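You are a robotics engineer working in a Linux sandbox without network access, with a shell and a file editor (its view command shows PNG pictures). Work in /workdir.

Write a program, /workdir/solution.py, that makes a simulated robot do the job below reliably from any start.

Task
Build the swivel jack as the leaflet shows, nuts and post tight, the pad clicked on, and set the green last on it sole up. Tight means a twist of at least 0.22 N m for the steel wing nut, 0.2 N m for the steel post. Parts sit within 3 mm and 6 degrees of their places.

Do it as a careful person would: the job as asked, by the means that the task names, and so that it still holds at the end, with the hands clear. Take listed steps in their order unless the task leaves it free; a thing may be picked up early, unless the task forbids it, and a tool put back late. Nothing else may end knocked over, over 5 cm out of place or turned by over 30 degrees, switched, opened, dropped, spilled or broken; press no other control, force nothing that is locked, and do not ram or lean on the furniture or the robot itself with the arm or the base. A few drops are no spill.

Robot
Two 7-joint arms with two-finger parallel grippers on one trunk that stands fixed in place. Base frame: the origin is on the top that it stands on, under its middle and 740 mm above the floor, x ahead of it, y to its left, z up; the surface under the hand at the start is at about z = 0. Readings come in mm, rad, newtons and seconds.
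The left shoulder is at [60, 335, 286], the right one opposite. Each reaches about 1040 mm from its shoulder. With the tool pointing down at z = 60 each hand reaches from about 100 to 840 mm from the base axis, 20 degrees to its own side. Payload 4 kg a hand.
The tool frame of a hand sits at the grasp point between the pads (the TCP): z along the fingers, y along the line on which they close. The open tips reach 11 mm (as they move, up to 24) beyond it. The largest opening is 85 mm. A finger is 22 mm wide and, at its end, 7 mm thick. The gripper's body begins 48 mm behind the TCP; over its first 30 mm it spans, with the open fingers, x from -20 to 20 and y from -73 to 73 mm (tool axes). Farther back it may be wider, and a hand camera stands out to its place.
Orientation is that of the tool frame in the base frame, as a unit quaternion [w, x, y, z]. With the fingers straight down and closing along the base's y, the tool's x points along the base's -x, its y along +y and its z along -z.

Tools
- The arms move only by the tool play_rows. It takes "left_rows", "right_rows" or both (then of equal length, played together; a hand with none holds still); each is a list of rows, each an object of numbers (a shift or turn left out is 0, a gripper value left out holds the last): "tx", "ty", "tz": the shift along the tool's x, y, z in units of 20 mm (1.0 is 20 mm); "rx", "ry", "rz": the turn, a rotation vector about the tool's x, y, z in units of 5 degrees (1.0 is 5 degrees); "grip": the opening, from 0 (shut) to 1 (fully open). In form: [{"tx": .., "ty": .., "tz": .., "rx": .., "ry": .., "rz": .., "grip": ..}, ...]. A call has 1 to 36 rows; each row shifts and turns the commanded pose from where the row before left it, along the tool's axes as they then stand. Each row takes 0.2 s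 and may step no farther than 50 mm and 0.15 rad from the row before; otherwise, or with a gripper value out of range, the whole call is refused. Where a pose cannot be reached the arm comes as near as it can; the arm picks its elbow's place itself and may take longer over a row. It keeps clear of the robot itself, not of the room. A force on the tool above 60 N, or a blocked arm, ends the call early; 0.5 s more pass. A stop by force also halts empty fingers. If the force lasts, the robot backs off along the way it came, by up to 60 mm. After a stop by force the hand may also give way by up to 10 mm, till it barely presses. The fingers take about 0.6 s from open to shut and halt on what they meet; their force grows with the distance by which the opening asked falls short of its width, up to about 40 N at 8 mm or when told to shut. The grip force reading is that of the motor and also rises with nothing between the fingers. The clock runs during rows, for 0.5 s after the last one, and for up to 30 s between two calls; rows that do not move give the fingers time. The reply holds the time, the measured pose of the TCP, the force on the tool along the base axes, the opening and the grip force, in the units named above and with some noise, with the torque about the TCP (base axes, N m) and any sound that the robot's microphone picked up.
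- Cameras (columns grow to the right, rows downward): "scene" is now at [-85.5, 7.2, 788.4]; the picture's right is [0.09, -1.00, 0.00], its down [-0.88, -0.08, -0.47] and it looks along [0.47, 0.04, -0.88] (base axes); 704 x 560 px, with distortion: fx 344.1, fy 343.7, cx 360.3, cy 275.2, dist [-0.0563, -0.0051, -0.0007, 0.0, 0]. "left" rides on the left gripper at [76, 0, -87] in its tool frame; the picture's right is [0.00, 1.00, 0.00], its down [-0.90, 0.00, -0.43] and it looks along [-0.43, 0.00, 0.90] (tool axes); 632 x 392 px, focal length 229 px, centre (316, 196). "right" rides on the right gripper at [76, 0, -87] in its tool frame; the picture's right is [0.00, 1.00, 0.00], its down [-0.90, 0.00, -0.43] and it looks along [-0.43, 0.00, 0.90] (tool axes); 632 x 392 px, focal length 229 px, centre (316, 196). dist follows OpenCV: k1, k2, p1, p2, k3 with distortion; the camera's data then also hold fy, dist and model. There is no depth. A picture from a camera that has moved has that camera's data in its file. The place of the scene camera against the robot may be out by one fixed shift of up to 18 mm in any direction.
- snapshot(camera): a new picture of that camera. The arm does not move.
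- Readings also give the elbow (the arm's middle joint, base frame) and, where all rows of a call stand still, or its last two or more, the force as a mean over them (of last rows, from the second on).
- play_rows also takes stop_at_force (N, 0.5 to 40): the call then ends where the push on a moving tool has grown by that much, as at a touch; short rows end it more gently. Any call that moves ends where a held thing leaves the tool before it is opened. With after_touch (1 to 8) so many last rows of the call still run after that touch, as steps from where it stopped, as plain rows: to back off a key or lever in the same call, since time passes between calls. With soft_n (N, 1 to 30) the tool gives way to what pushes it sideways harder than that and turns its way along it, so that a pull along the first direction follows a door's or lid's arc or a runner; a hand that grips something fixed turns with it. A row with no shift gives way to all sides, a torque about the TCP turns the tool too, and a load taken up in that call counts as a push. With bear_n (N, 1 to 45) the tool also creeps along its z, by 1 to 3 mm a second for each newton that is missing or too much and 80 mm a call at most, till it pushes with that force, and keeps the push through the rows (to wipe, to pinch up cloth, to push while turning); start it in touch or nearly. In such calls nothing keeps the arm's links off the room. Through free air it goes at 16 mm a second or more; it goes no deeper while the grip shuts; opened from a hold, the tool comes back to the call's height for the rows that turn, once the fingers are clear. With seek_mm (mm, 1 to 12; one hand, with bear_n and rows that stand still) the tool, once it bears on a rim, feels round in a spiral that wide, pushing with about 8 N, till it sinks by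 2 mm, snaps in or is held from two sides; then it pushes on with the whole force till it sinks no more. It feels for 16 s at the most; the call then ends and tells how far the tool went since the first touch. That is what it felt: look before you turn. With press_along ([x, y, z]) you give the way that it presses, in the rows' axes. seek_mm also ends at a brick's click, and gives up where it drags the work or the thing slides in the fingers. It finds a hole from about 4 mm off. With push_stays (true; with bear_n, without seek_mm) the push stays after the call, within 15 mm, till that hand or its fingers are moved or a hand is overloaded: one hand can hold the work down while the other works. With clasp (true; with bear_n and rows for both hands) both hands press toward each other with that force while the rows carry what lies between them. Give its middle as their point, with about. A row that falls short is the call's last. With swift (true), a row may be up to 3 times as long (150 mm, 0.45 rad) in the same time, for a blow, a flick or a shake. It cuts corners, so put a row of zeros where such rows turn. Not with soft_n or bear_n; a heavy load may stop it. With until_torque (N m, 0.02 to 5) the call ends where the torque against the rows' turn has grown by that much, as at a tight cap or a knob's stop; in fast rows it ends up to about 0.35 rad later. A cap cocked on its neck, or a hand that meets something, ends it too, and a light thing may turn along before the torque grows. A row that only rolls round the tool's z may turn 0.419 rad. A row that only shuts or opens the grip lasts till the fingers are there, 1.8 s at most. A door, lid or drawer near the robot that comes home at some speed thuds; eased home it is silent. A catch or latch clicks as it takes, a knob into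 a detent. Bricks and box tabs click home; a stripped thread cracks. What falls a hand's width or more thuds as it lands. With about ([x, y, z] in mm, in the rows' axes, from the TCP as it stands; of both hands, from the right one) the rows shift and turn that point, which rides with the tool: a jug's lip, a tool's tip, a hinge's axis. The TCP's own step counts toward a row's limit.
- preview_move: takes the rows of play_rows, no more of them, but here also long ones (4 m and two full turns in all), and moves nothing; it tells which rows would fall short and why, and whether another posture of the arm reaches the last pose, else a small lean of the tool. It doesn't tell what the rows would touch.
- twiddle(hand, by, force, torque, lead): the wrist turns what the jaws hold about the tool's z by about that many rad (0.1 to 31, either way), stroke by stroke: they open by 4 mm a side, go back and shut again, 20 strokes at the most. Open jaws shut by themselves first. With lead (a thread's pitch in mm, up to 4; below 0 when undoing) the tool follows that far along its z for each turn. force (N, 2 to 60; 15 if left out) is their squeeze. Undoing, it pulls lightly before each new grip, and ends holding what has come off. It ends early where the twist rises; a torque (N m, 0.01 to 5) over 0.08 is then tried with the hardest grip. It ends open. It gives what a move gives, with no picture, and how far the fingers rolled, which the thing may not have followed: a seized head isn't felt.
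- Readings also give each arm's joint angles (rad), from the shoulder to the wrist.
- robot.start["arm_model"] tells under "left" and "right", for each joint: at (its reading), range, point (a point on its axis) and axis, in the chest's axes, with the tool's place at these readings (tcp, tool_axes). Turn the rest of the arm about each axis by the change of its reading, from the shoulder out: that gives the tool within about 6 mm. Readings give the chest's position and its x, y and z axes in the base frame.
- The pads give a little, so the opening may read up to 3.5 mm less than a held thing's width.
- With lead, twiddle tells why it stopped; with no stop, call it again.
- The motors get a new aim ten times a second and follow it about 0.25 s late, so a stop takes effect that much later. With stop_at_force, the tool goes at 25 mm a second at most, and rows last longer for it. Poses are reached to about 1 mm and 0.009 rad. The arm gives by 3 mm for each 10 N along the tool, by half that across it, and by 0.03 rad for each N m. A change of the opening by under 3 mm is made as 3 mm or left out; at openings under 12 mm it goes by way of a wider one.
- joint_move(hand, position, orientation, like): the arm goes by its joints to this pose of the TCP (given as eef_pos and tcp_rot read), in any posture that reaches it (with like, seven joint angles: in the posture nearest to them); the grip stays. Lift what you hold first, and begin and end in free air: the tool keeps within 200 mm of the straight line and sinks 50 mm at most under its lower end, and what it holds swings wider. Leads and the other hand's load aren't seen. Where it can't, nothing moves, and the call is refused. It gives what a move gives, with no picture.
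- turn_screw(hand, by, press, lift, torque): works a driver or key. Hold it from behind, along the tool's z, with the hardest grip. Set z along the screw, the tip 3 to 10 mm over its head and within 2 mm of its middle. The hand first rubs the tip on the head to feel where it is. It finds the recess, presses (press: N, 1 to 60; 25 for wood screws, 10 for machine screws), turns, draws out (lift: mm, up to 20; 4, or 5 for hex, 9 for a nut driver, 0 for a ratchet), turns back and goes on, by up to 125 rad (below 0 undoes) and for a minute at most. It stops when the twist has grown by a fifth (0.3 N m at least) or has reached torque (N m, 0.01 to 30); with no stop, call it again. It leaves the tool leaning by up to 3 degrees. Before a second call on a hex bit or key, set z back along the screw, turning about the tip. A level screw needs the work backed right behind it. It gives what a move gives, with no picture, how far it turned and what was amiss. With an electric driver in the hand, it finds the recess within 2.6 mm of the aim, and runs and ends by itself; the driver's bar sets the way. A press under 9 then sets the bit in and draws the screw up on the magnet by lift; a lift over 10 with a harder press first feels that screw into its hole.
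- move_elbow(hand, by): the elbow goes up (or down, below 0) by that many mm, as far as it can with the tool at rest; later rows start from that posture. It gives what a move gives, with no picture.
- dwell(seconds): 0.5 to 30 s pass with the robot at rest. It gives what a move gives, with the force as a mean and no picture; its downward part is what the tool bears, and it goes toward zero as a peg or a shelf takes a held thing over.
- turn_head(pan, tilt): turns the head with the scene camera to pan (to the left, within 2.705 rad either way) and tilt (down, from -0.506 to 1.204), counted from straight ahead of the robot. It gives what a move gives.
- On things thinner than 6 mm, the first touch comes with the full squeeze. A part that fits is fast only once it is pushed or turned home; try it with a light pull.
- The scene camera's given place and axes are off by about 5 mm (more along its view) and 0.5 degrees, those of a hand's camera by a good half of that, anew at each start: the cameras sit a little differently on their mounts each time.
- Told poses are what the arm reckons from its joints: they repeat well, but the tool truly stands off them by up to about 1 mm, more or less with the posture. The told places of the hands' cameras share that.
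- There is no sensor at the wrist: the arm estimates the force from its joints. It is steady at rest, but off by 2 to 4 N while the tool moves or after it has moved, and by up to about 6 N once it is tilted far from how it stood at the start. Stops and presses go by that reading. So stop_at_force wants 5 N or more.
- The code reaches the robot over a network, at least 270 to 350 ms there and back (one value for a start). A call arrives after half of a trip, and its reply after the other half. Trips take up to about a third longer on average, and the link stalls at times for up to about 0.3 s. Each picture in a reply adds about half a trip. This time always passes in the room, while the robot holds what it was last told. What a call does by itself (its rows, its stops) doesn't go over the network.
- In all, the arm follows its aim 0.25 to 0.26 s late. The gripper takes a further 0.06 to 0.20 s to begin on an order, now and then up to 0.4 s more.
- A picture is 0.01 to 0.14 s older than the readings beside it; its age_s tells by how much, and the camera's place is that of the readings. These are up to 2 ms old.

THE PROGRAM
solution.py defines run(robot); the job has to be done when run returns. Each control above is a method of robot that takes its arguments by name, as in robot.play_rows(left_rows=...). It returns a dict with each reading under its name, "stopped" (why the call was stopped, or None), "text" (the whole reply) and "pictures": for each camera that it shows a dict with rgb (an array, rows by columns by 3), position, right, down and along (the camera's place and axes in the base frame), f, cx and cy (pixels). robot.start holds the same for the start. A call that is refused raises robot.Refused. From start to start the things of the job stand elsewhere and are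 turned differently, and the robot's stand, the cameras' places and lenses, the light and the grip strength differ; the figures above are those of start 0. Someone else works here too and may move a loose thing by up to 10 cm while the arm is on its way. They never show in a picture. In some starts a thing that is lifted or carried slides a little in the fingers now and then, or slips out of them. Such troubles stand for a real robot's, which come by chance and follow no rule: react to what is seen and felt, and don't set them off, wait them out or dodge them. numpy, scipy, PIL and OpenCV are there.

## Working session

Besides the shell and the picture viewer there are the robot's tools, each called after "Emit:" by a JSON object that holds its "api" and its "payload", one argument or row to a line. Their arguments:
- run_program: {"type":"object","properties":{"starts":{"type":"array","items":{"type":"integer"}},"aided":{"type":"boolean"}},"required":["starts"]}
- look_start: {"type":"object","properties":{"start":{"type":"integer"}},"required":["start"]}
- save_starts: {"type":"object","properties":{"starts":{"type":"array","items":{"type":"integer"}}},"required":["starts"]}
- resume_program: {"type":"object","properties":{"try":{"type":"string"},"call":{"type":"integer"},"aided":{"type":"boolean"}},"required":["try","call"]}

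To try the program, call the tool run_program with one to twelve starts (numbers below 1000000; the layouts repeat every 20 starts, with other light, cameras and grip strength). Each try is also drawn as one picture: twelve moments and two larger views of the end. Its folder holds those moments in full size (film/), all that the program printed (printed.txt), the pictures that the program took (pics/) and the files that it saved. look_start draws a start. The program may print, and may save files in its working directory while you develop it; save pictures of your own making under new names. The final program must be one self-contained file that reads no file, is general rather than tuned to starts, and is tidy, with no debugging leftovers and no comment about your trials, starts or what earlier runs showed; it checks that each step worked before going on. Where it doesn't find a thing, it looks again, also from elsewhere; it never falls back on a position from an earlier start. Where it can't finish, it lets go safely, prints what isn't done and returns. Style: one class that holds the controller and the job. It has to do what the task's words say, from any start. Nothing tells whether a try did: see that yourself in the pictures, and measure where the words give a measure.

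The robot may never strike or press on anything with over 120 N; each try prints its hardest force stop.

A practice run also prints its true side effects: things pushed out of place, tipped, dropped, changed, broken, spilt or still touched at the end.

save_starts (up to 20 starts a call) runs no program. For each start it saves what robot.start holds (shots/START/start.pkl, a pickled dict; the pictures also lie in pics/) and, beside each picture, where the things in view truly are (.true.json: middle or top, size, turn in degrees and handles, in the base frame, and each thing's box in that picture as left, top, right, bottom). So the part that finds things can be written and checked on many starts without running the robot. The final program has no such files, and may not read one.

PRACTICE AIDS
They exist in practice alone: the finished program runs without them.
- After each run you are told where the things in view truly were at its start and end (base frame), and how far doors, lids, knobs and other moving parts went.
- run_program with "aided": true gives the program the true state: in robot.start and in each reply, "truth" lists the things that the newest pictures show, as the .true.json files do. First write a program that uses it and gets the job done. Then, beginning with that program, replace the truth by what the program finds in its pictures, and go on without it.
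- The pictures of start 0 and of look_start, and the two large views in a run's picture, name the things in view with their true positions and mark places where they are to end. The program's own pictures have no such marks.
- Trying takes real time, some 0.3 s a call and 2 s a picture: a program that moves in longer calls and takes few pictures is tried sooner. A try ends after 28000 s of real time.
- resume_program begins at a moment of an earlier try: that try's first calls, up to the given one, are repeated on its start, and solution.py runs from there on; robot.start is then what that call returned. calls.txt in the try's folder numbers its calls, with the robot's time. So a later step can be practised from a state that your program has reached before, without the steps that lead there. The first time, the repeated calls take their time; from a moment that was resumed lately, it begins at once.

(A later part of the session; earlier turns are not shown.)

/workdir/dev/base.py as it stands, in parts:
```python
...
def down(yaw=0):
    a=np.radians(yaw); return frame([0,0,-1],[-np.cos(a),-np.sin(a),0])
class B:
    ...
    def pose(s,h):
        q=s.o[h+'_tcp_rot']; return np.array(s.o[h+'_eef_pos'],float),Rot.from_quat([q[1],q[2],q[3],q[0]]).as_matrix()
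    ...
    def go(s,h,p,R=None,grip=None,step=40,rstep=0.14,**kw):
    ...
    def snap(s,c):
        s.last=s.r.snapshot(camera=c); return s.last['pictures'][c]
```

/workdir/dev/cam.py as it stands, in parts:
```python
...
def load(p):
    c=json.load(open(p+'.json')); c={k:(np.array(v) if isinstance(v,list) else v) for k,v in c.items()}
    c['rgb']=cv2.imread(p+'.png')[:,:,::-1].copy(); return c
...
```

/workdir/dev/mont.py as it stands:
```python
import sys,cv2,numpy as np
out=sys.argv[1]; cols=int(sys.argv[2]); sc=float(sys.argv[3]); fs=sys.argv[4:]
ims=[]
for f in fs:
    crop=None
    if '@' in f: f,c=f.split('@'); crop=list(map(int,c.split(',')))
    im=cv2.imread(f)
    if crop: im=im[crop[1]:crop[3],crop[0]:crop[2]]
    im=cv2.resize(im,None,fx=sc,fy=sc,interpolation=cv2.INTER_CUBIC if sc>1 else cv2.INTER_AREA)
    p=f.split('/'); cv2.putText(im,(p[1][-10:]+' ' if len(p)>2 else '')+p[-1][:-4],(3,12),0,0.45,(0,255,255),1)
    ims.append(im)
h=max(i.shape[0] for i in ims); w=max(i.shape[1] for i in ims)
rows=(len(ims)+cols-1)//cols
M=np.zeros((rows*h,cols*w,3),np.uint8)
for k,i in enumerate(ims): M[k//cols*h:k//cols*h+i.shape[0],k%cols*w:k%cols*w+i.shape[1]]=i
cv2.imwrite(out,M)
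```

View /workdir/view/leaflet.png

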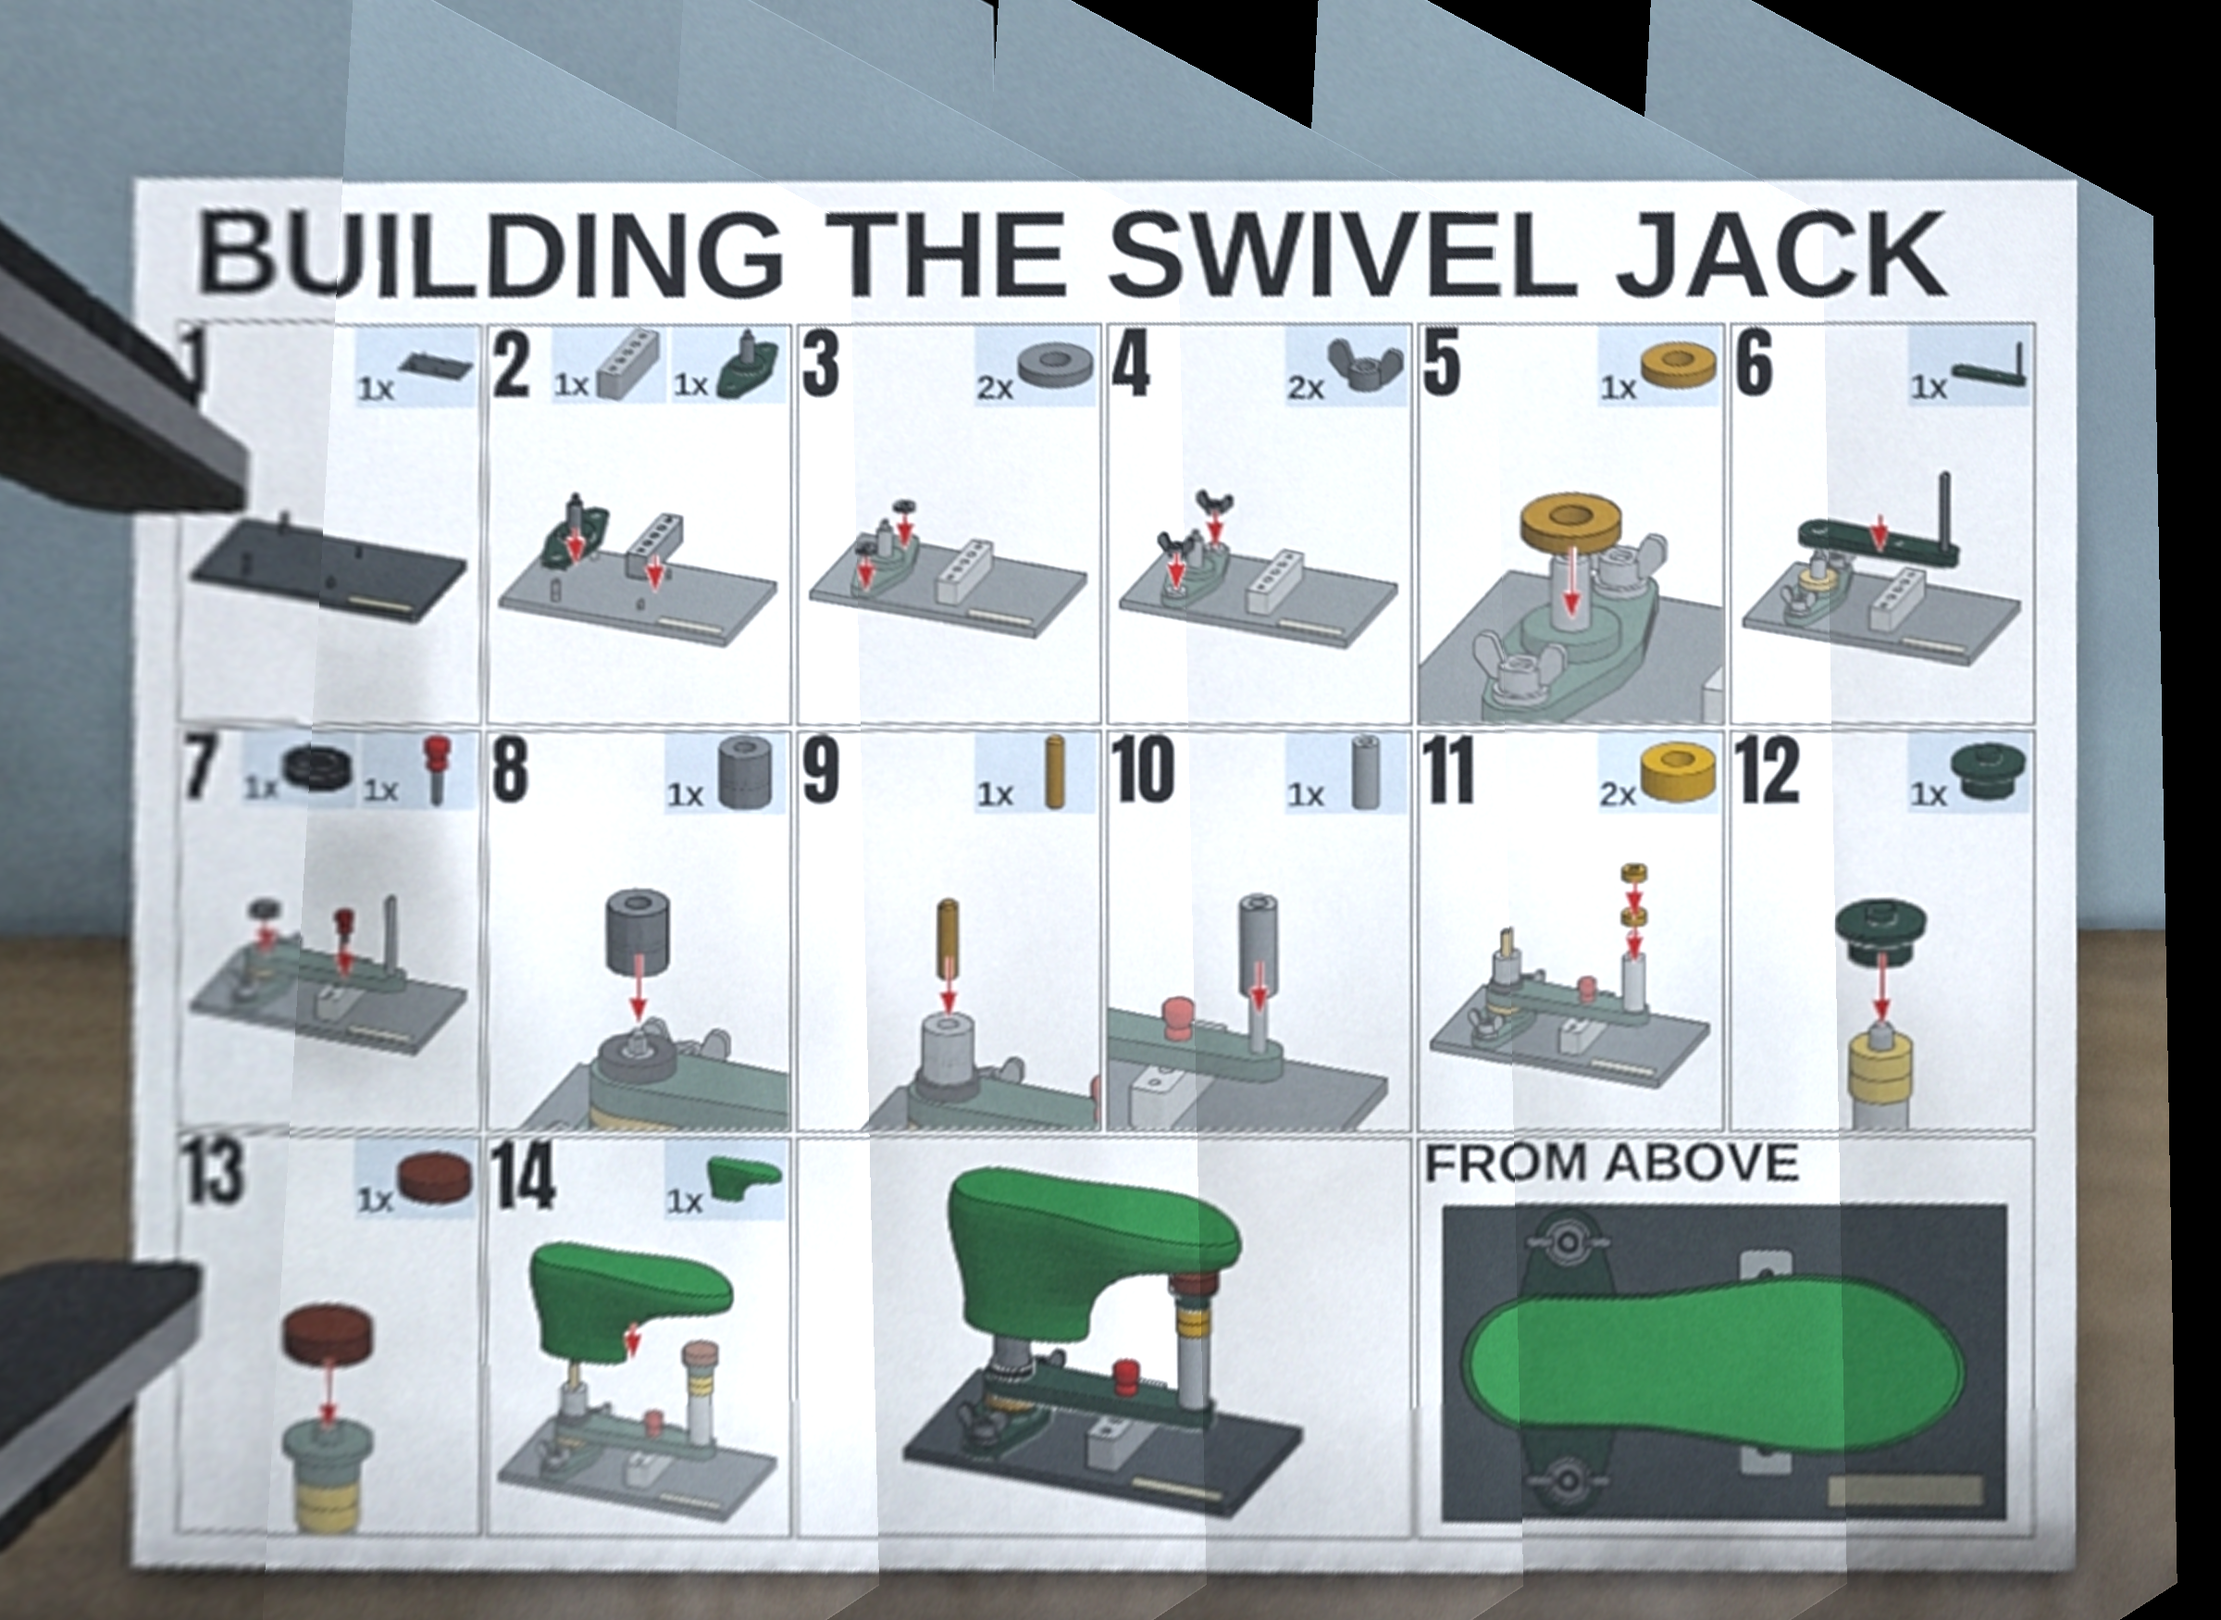

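```bash
cd /workdir; cat >> dev/base.py <<'E'
    def view(s,h,P,dist,yaw=0,tilt=0,ang=12,snap=True):
        """camera looks at P from dist; tool leaning by tilt (deg, fingers away from the camera side)"""
        R=down(yaw)@Rot.from_rotvec([0,-np.radians(tilt),0]).as_matrix()
        a=np.radians(ang); d=R@np.array([-np.sin(a),0,np.cos(a)])
        p=np.array(P,float)-d*dist-R@np.array([76,0,-87.])
        s.go(h,p,R)
        if snap: return s.snap(h)
    def up(s,h,z=200):
        p,R=s.pose(h); s.go(h,[p[0],p[1],max(z,p[2])])
E
sed -i "s/^        print(h,'go'.*/        if s.o['stopped'] or np.linalg.norm(p1-p)>2.5: print(h,'go',p.round(1),'err',(p1-p).round(1),np.degrees(Rot.from_matrix(R1@R.T).as_rotvec()).round(2),s.o['stopped'],'t',s.o['time_s'])/" dev/base.py
cat dev/base.py > solution.py; cat >> solution.py <<'E'
def run(robot):
    b=B(robot)
    L='left';Rr='right'
    b.go(L,[330,100,200])
    b.view(L,[255,70,20],200)
    b.view(L,[255,140,25],135)
    b.view(L,[255,40,25],135)
    b.view(L,[255,110,25],190,tilt=35,yaw=-90,ang=20)
    b.up(L)
    b.view(L,[253,258,30],150)
    b.view(L,[253,258,30],170,tilt=35,yaw=-90,ang=15)
    b.up(L)
    b.view(L,[284,389,30],140)
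    b.view(L,[248,435,22],140)
    b.view(L,[248,435,22],170,tilt=35,yaw=-90,ang=15)
    b.up(L,220)
    b.view(L,[441,410,100],190)
    b.view(L,[398,169,50],210)
    b.go(L,[330,400,280],down(0))
    b.go(Rr,[330,-200,200])
    for P in [(184,-101,21),(342,-334,21),(174,-301,20),(276,-253,20),(233,-118,22),(130,-95,28)]:
        b.view(Rr,P,130)
    b.view(Rr,(184,-101,21),150,tilt=35,yaw=90)
    b.view(Rr,(342,-334,21),150,tilt=35,yaw=0)
    b.up(Rr,150)
    b.view(Rr,(440,-150,40),150,tilt=30,yaw=0)
    b.view(Rr,(440,-230,30),150,tilt=30,yaw=0)
    b.view(Rr,(440,-80,30),150,tilt=30,yaw=0)
    b.view(Rr,(420,-180,30),170,tilt=0,yaw=0)
E
```

```text
(no output)
```

Emit:
{"api": "run_program", "payload": {
  "starts": [0],
  "aided": true
}}

```text
start 0: the program ran to its end; ended at 73 s after 53 calls; force stops 0; side effects: none; picture: runs/005_start0/film.png
truly, at the start (base frame, mm): spindle foot middle [253.0, 258.0, 40.0], turned -90.0 degrees; steel washer middle [223.0, 435.0, 22.0], turned -90.0 degrees; steel washer middle [273.0, 435.0, 22.0], turned -90.0 degrees; index block middle [284.0, 389.0, 25.0], turned 85.0 degrees; brass bearing ring middle [174.0, -301.0, 16.0], turned -48.0 degrees; swivel arm middle [398.0, 169.0, 63.0], turned 105.0 degrees; black collar middle [276.0, -253.0, 16.0], turned 170.0 degrees; brass last pin middle [438.0, -127.0, 33.0], turned -90.0 degrees; red index pin middle [484.0, -180.0, 26.0], turned 165.0 degrees; long toe sleeve middle [491.0, -234.0, 29.0], turned 31.0 degrees; yellow spacer middle [233.0, -118.0, 17.0], turned -162.0 degrees; yellow spacer middle [334.0, -100.0, 17.0], turned -7.0 degrees; toe saddle middle [447.0, -74.0, 23.0], turned -14.0 degrees; green last middle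 [441.0, 410.0, 66.0], turned 121.0 degrees; steel wing nut middle [184.0, -101.0, 21.0], turned 176.0 degrees; steel wing nut middle [342.0, -334.0, 21.0], turned -126.0 degrees
truly, at the end (base frame, mm): spindle foot middle [253.0, 258.0, 40.0], turned -90.0 degrees; steel washer middle [223.0, 435.0, 22.0], turned -90.0 degrees; steel washer middle [273.0, 435.0, 22.0], turned -90.0 degrees; index block middle [284.0, 389.0, 25.0], turned 85.0 degrees; brass bearing ring middle [174.0, -301.0, 16.0], turned -48.0 degrees; swivel arm middle [398.0, 169.0, 63.0], turned 105.0 degrees; black collar middle [276.0, -253.0, 16.0], turned 170.0 degrees; brass last pin middle [438.0, -127.0, 33.0], turned -90.0 degrees; red index pin middle [484.0, -180.0, 26.0], turned 165.0 degrees; long toe sleeve middle [491.0, -234.0, 29.0], turned 31.0 degrees; yellow spacer middle [233.0, -118.0, 17.0], turned -162.0 degrees; yellow spacer middle [334.0, -100.0, 17.0], turned -7.0 degrees; toe saddle middle [447.0, -74.0, 23.0], turned -14.0 degrees; green last middle [441.0, 410.0, 66.0], turned 121.0 degrees; steel wing nut middle [184.0, -101.0, 21.0], turned 176.0 degrees; steel wing nut middle [342.0, -334.0, 21.0], turned -126.0 degrees
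left go [255.  153.5 106.3] err [ 23.2 -51.7 -16.4] [12.69 12.34 39.98] None t 11.2
left go [253.  276.1 111.6] err [ 35.4 -14.7 -15.8] [20.96 21.24 65.07] None t 19.3
left go [248.  453.1 103.6] err [ 18.5  -8.5 -11.8] [10.69 10.94 34.43] None t 28.3
right go [ 223.  -301.    60.2] err [ 73.6 -14.6  -0.2] [-0.11  0.    0.11] None t 50.3
right go [184.  -98.5  95.6] err [ -3.5   3.3 -22.5] [-23.18  22.88 -72.85] None t 59.3
right go [ 344.5 -334.    95.6] err [-162.9  237.7  -22.6] [-0.2  30.44 14.93] None t 60.9
```

```bash
cd /workdir; ls runs/005_start0/pics | grep png | tr '\n' ' '; python3 dev/mont.py view/a.png 3 1.05 $(ls runs/005_start0/pics/*left.png | tail -n +2); python3 dev/mont.py view/b.png 3 1.05 $(ls runs/005_start0/pics/*right.png | tail -n +2)
```

```text
000_left.png 000_right.png 000_scene.png 003_left.png 006_left.png 008_left.png 011_left.png 014_left.png 017_left.png 021_left.png 023_left.png 026_left.png 029_left.png 032_left.png 037_right.png 040_right.png 042_right.png 044_right.png 047_right.png 049_right.png 052_right.png 054_right.png 058_right.png 060_right.png 062_right.png 065_right.png 
```

View /workdir/view/a.png

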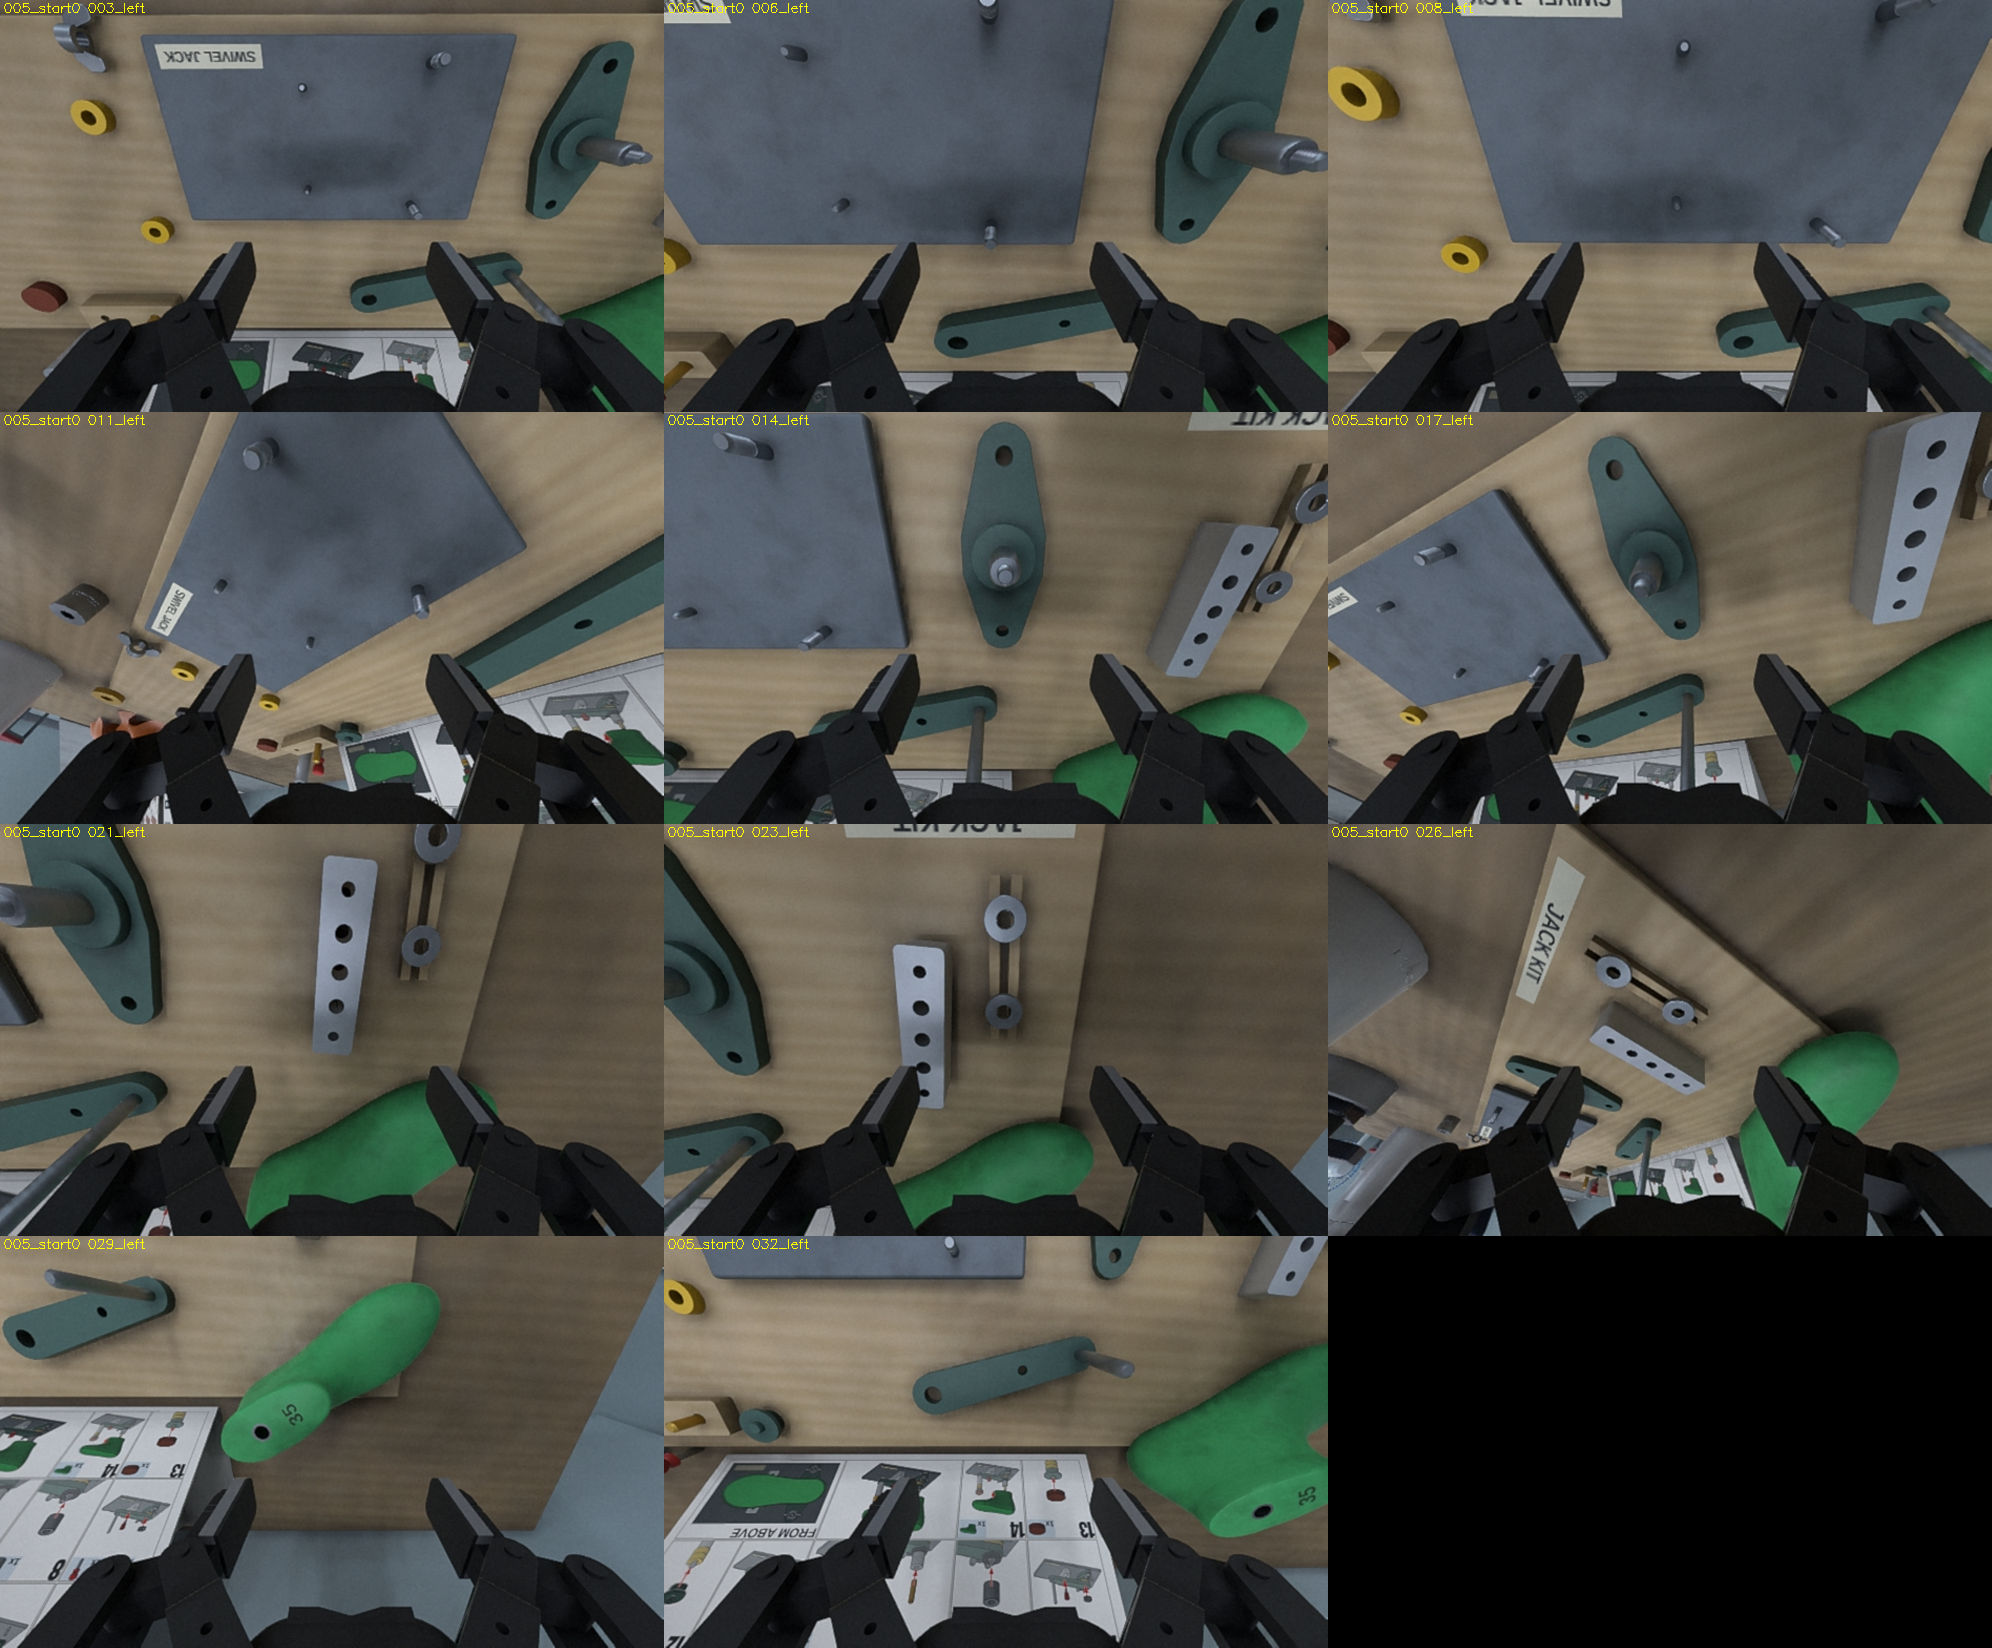

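View /workdir/view/b.png

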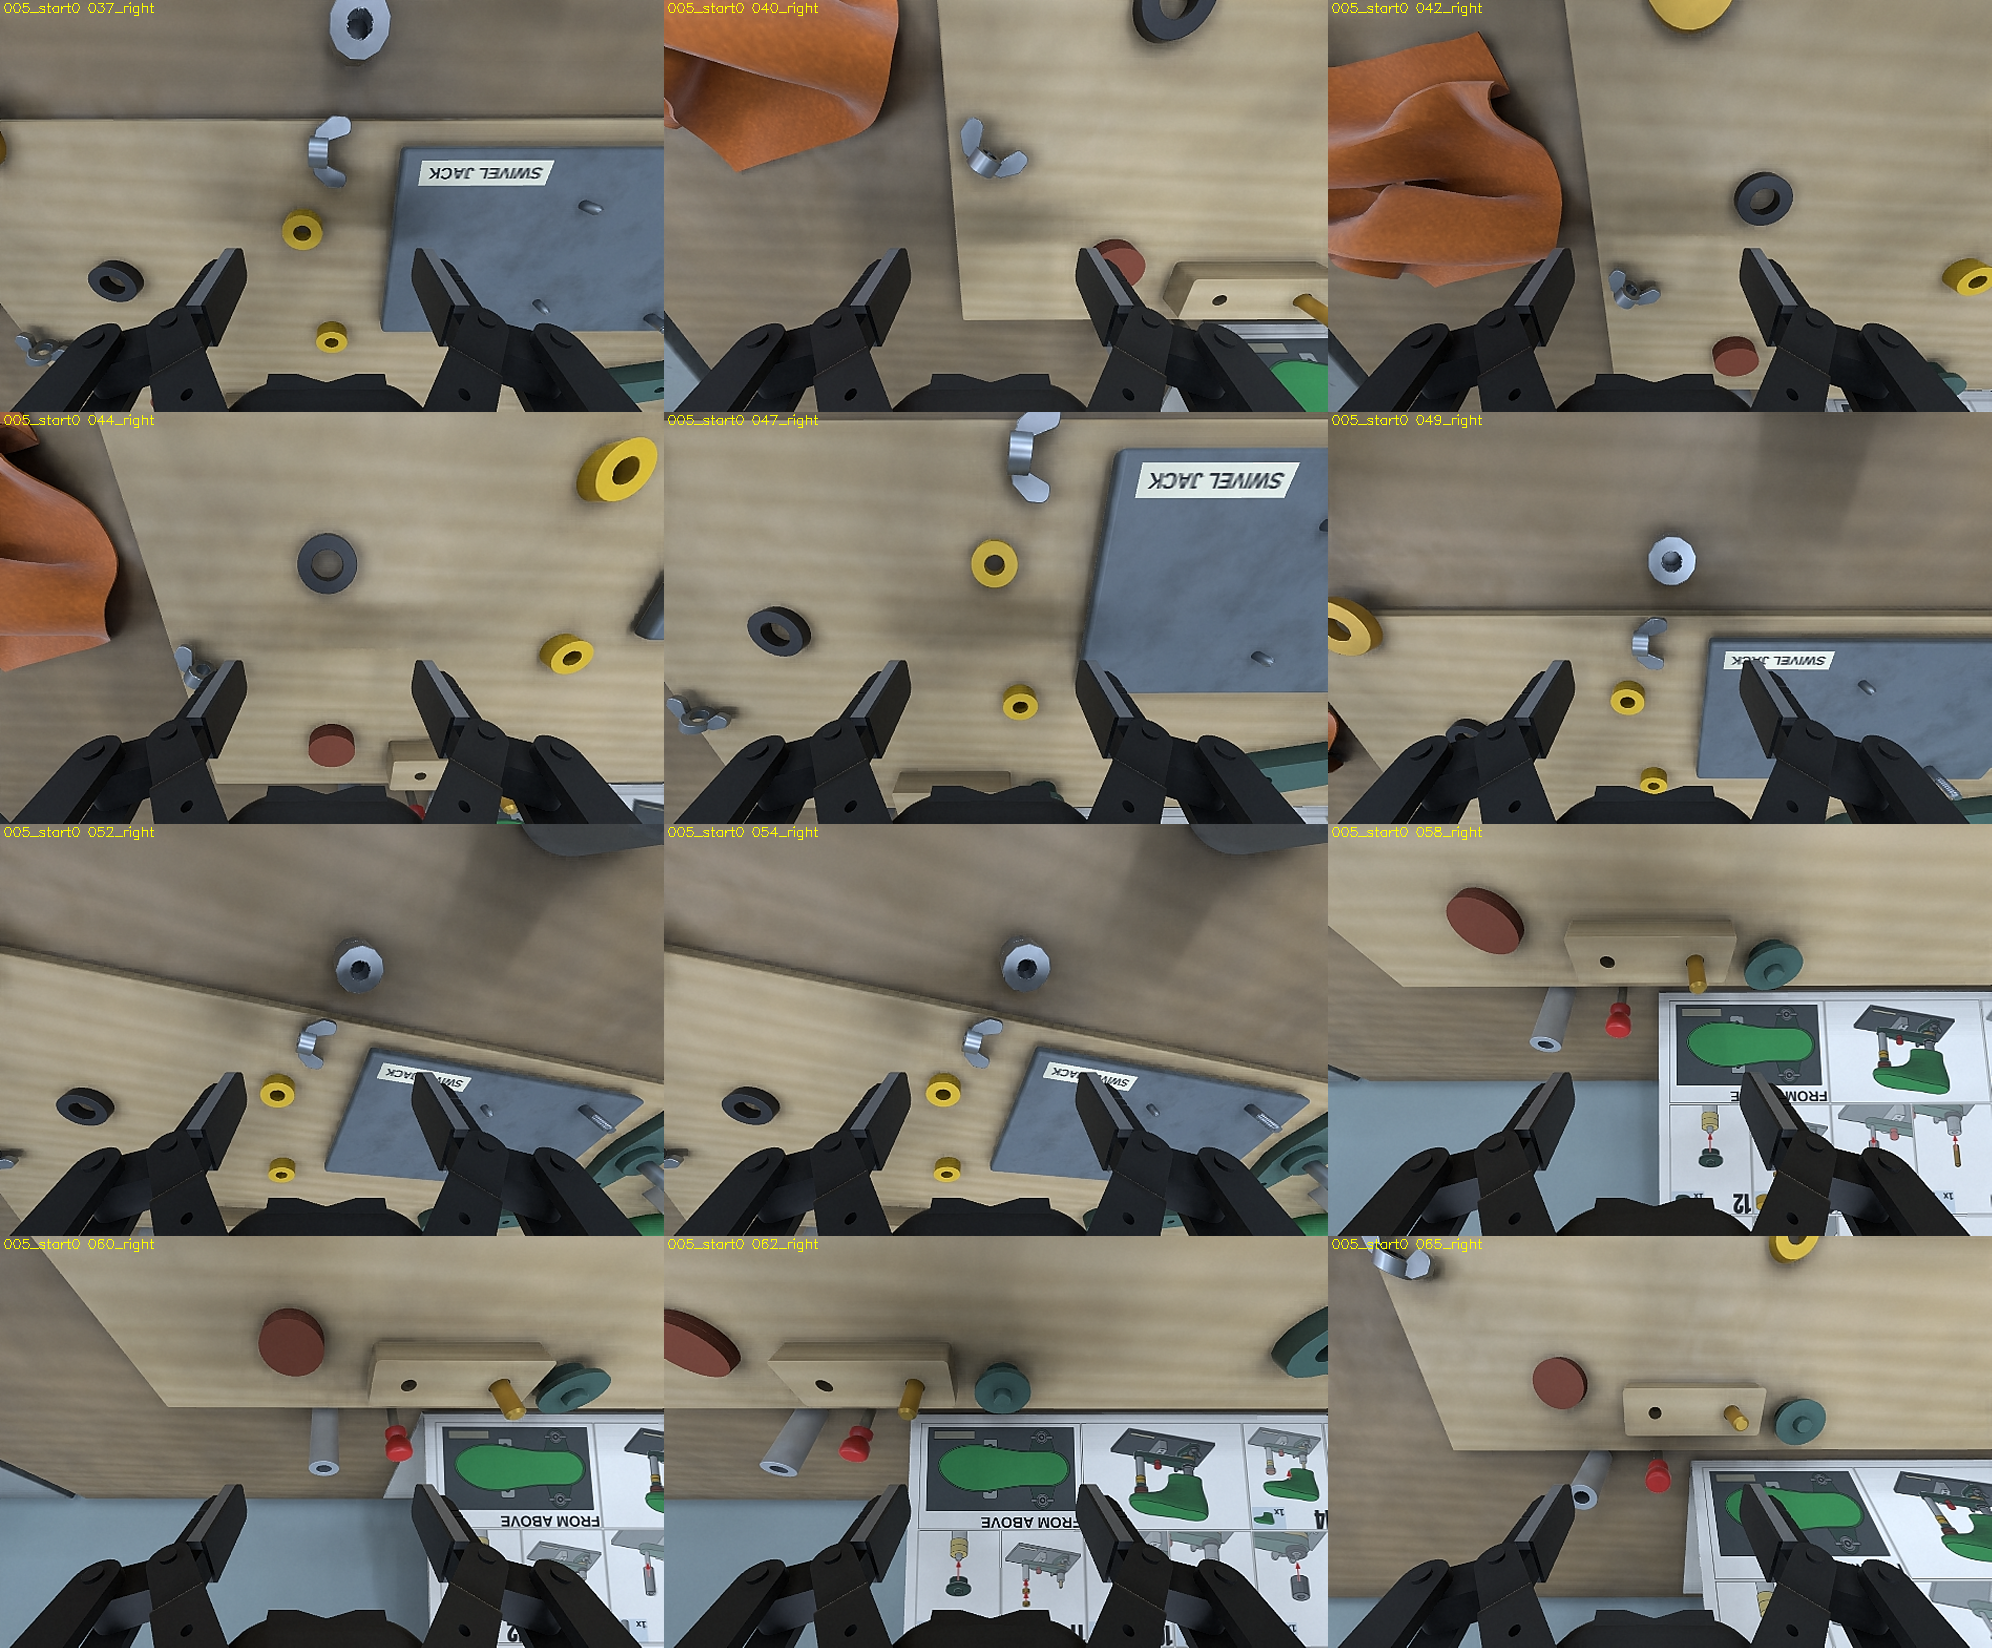

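```bash
cd /workdir; python3 -c "
import pickle,numpy as np
from scipy.spatial.transform import Rotation as Rot
np.set_printoptions(precision=3,suppress=True,linewidth=200)
for i in range(20):
    s=pickle.load(open(f'shots/{i}/start.pkl','rb'))
    out=[i]
    for h in ('left','right'):
        p=s['pictures'][h]; q=s[h+'_tcp_rot']; R=Rot.from_quat([*q[1:],q[0]]).as_matrix()
        out+=[(R.T@(p['position']-s[h+'_eef_pos'])).round(0),(R.T@p['along']).round(2),p['f'],p['rgb'].shape[:2],p.get('dist'),np.array(s[h+'_eef_pos']).round(0)]
    p=s['pictures']['scene']; print(*out,p['f'],p['rgb'].shape[:2],s['chest position'])
s=pickle.load(open(f'shots/0/start.pkl','rb'))
for h in ('left','right'):
    m=s['arm_model'][h]; P=np.array(m['point']);A=np.array(m['axis']);t=np.array(m['tcp']);T=np.array(m['tool_axes']).T
    for j in range(7):
        r=Rot.from_rotvec(-A[j]/np.linalg.norm(A[j])*m['at'][j]).as_matrix()
        P[j+1:]=(P[j+1:]-P[j])@r.T+P[j];A[j+1:]=A[j+1:]@r.T;t=r@(t-P[j])+P[j];T=r@T
    print(np.c_[P,A],t,T)
"; python3 dev/mont.py view/a.png 4 0.72 shots/{5,6,7,8,9,10,11,12,13,14,15,16,17,18,19,1}/pics/000_scene.png
```

```text
0 [ 77.   1. -87.] [-0.43 -0.    0.9 ] 229.3 (392, 632) None [444. 119. 295.] [ 76.   2. -86.] [-0.43 -0.    0.9 ] 229.3 (392, 632) None [ 486. -356.  282.] 344.1 (560, 704) [-0.1, 0.2, 285.6]
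1 [ 76.   1. -87.] [-0.43  0.    0.9 ] 229.3 (392, 632) None [482. 251. 311.] [ 76.   2. -86.] [-0.43  0.    0.9 ] 229.3 (392, 632) None [ 439. -137.  335.] 401.0 (560, 704) [0.0, -0.0, 285.7]
2 [ 76.   1. -87.] [-0.43 -0.    0.9 ] 229.3 (392, 632) None [369.  75. 325.] [ 76.   2. -87.] [-0.43 -0.    0.9 ] 229.3 (392, 632) None [ 465. -282.  338.] 391.3 (560, 704) [-0.1, 0.0, 285.7]
3 [ 77.   1. -87.] [-0.43  0.    0.9 ] 229.3 (392, 632) None [442. 125. 253.] [ 76.   2. -87.] [-0.43  0.    0.9 ] 229.3 (392, 632) None [ 459. -292.  302.] 344.5 (560, 704) [-0.1, -0.2, 285.8]
4 [ 76.   1. -87.] [-0.43  0.    0.9 ] 229.3 (392, 632) None [433. 156. 294.] [ 75.   2. -87.] [-0.43 -0.    0.9 ] 229.3 (392, 632) None [ 422. -183.  312.] 369.1 (560, 704) [-0.1, 0.1, 285.8]
5 [ 77.   1. -87.] [-0.43  0.    0.9 ] 229.3 (392, 632) None [407. 214. 299.] [ 76.   2. -87.] [-0.43 -0.    0.9 ] 229.3 (392, 632) None [ 437. -142.  324.] 373.5 (560, 704) [-0.1, -0.2, 285.7]
6 [ 77.   1. -87.] [-0.43  0.    0.9 ] 229.3 (392, 632) None [364.  96. 340.] [ 76.   2. -86.] [-0.43 -0.    0.9 ] 229.3 (392, 632) None [ 459. -291.  353.] 380.0 (560, 704) [-0.1, -0.0, 285.7]
7 [ 76.   1. -87.] [-0.43  0.    0.9 ] 229.3 (392, 632) None [438. 142. 349.] [ 76.   2. -87.] [-0.43  0.    0.9 ] 229.3 (392, 632) None [ 457. -293.  310.] 363.5 (560, 704) [-0.1, 0.1, 285.8]
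8 [ 77.   1. -87.] [-0.43 -0.    0.9 ] 229.3 (392, 632) None [413. 201. 346.] [ 76.   2. -87.] [-0.43 -0.    0.9 ] 229.3 (392, 632) None [ 489. -238.  301.] 412.0 (560, 704) [0.1, -0.1, 285.9]
9 [ 76.   1. -87.] [-0.43 -0.    0.9 ] 229.3 (392, 632) None [458. -46. 360.] [ 76.   2. -86.] [-0.43 -0.    0.9 ] 229.3 (392, 632) None [ 426. -460.  275.] 356.2 (560, 704) [0.1, -0.0, 285.9]
10 [ 77.   1. -87.] [-0.43  0.    0.9 ] 229.3 (392, 632) None [470. 274. 328.] [ 76.   2. -86.] [-0.43  0.    0.9 ] 229.3 (392, 632) None [456. -56. 272.] 389.8 (560, 704) [0.0, 0.1, 285.9]
11 [ 77.   1. -87.] [-0.43  0.    0.9 ] 229.3 (392, 632) None [468. 276. 257.] [ 76.   2. -87.] [-0.43 -0.    0.9 ] 229.3 (392, 632) None [ 492. -230.  304.] 396.9 (560, 704) [-0.1, 0.0, 285.8]
12 [ 77.   1. -87.] [-0.43 -0.    0.9 ] 229.3 (392, 632) None [411. 207. 313.] [ 76.   2. -87.] [-0.43 -0.    0.9 ] 229.3 (392, 632) None [ 431. -161.  291.] 416.7 (560, 704) [0.1, -0.0, 285.9]
13 [ 77.   1. -87.] [-0.43 -0.    0.9 ] 229.3 (392, 632) None [422. 182. 284.] [ 75.   2. -87.] [-0.43 -0.    0.9 ] 229.3 (392, 632) None [ 501. -212.  296.] 413.7 (560, 704) [0.0, -0.0, 285.7]
14 [ 76.   1. -87.] [-0.43  0.    0.9 ] 229.3 (392, 632) None [404. 221. 332.] [ 76.   2. -86.] [-0.43  0.    0.9 ] 229.3 (392, 632) None [ 428. -169.  263.] 385.9 (560, 704) [0.0, -0.1, 285.7]
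15 [ 77.   1. -87.] [-0.43 -0.    0.9 ] 229.3 (392, 632) None [449.  98. 317.] [ 75.   2. -87.] [-0.43  0.    0.9 ] 229.3 (392, 632) None [ 416. -196.  345.] 363.4 (560, 704) [0.2, -0.1, 286.0]
16 [ 77.   1. -87.] [-0.43  0.    0.9 ] 229.3 (392, 632) None [460. -15. 361.] [ 76.   2. -87.] [-0.43 -0.    0.9 ] 229.3 (392, 632) None [ 432. -330.  315.] 372.2 (560, 704) [-0.0, 0.0, 285.6]
17 [ 77.   1. -87.] [-0.43  0.    0.9 ] 229.3 (392, 632) None [456. 296. 343.] [ 76.   2. -86.] [-0.43  0.    0.9 ] 229.3 (392, 632) None [ 445. -115.  332.] 380.1 (560, 704) [-0.1, -0.2, 285.7]
18 [ 76.   1. -87.] [-0.43  0.    0.9 ] 229.3 (392, 632) None [443. 123. 280.] [ 76.   2. -86.] [-0.43  0.    0.9 ] 229.3 (392, 632) None [ 446. -309.  322.] 353.0 (560, 704) [-0.1, -0.0, 285.7]
19 [ 76.   1. -87.] [-0.43 -0.    0.9 ] 229.3 (392, 632) None [435. 150. 355.] [ 76.   2. -86.] [-0.43 -0.    0.9 ] 229.3 (392, 632) None [ 485. -246.  251.] 367.8 (560, 704) [-0.1, 0.0, 285.7]
[[  60.     330.    -128.3      0.       0.      -1.   ]
 [  59.999  335.4      0.      -0.       1.       0.   ]
 [  59.946  341.709  210.41     0.      -0.       1.   ]
 [  59.956  335.335  420.79    -0.       1.       0.   ]
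 [  59.965  328.935  629.185   -0.      -0.       1.   ]
 [  59.9    328.801  735.154    0.       1.       0.   ]
 [  59.966  328.629  902.654   -0.      -0.       1.   ]] [  59.988  328.635 1044.655] [[-1. -0. -0.]
 [ 0. -1. -0.]
 [-0. -0.  1.]]
[[  60.    -330.    -128.3      0.       0.       1.   ]
 [  59.943 -335.39     0.      -0.       1.       0.   ]
 [  59.961 -341.806  210.47     0.      -0.      -1.   ]
 [  59.901 -335.375  420.852    0.       1.      -0.   ]
 [  59.984 -328.975  629.273   -0.      -0.      -1.   ]
 [  59.945 -328.833  735.211   -0.       1.      -0.   ]
 [  59.912 -328.605  902.711    0.      -0.      -1.   ]] [  59.883 -328.548 1044.711] [[-1.  0. -0.]
 [-0. -1.  0.]
 [-0.  0.  1.]]
```

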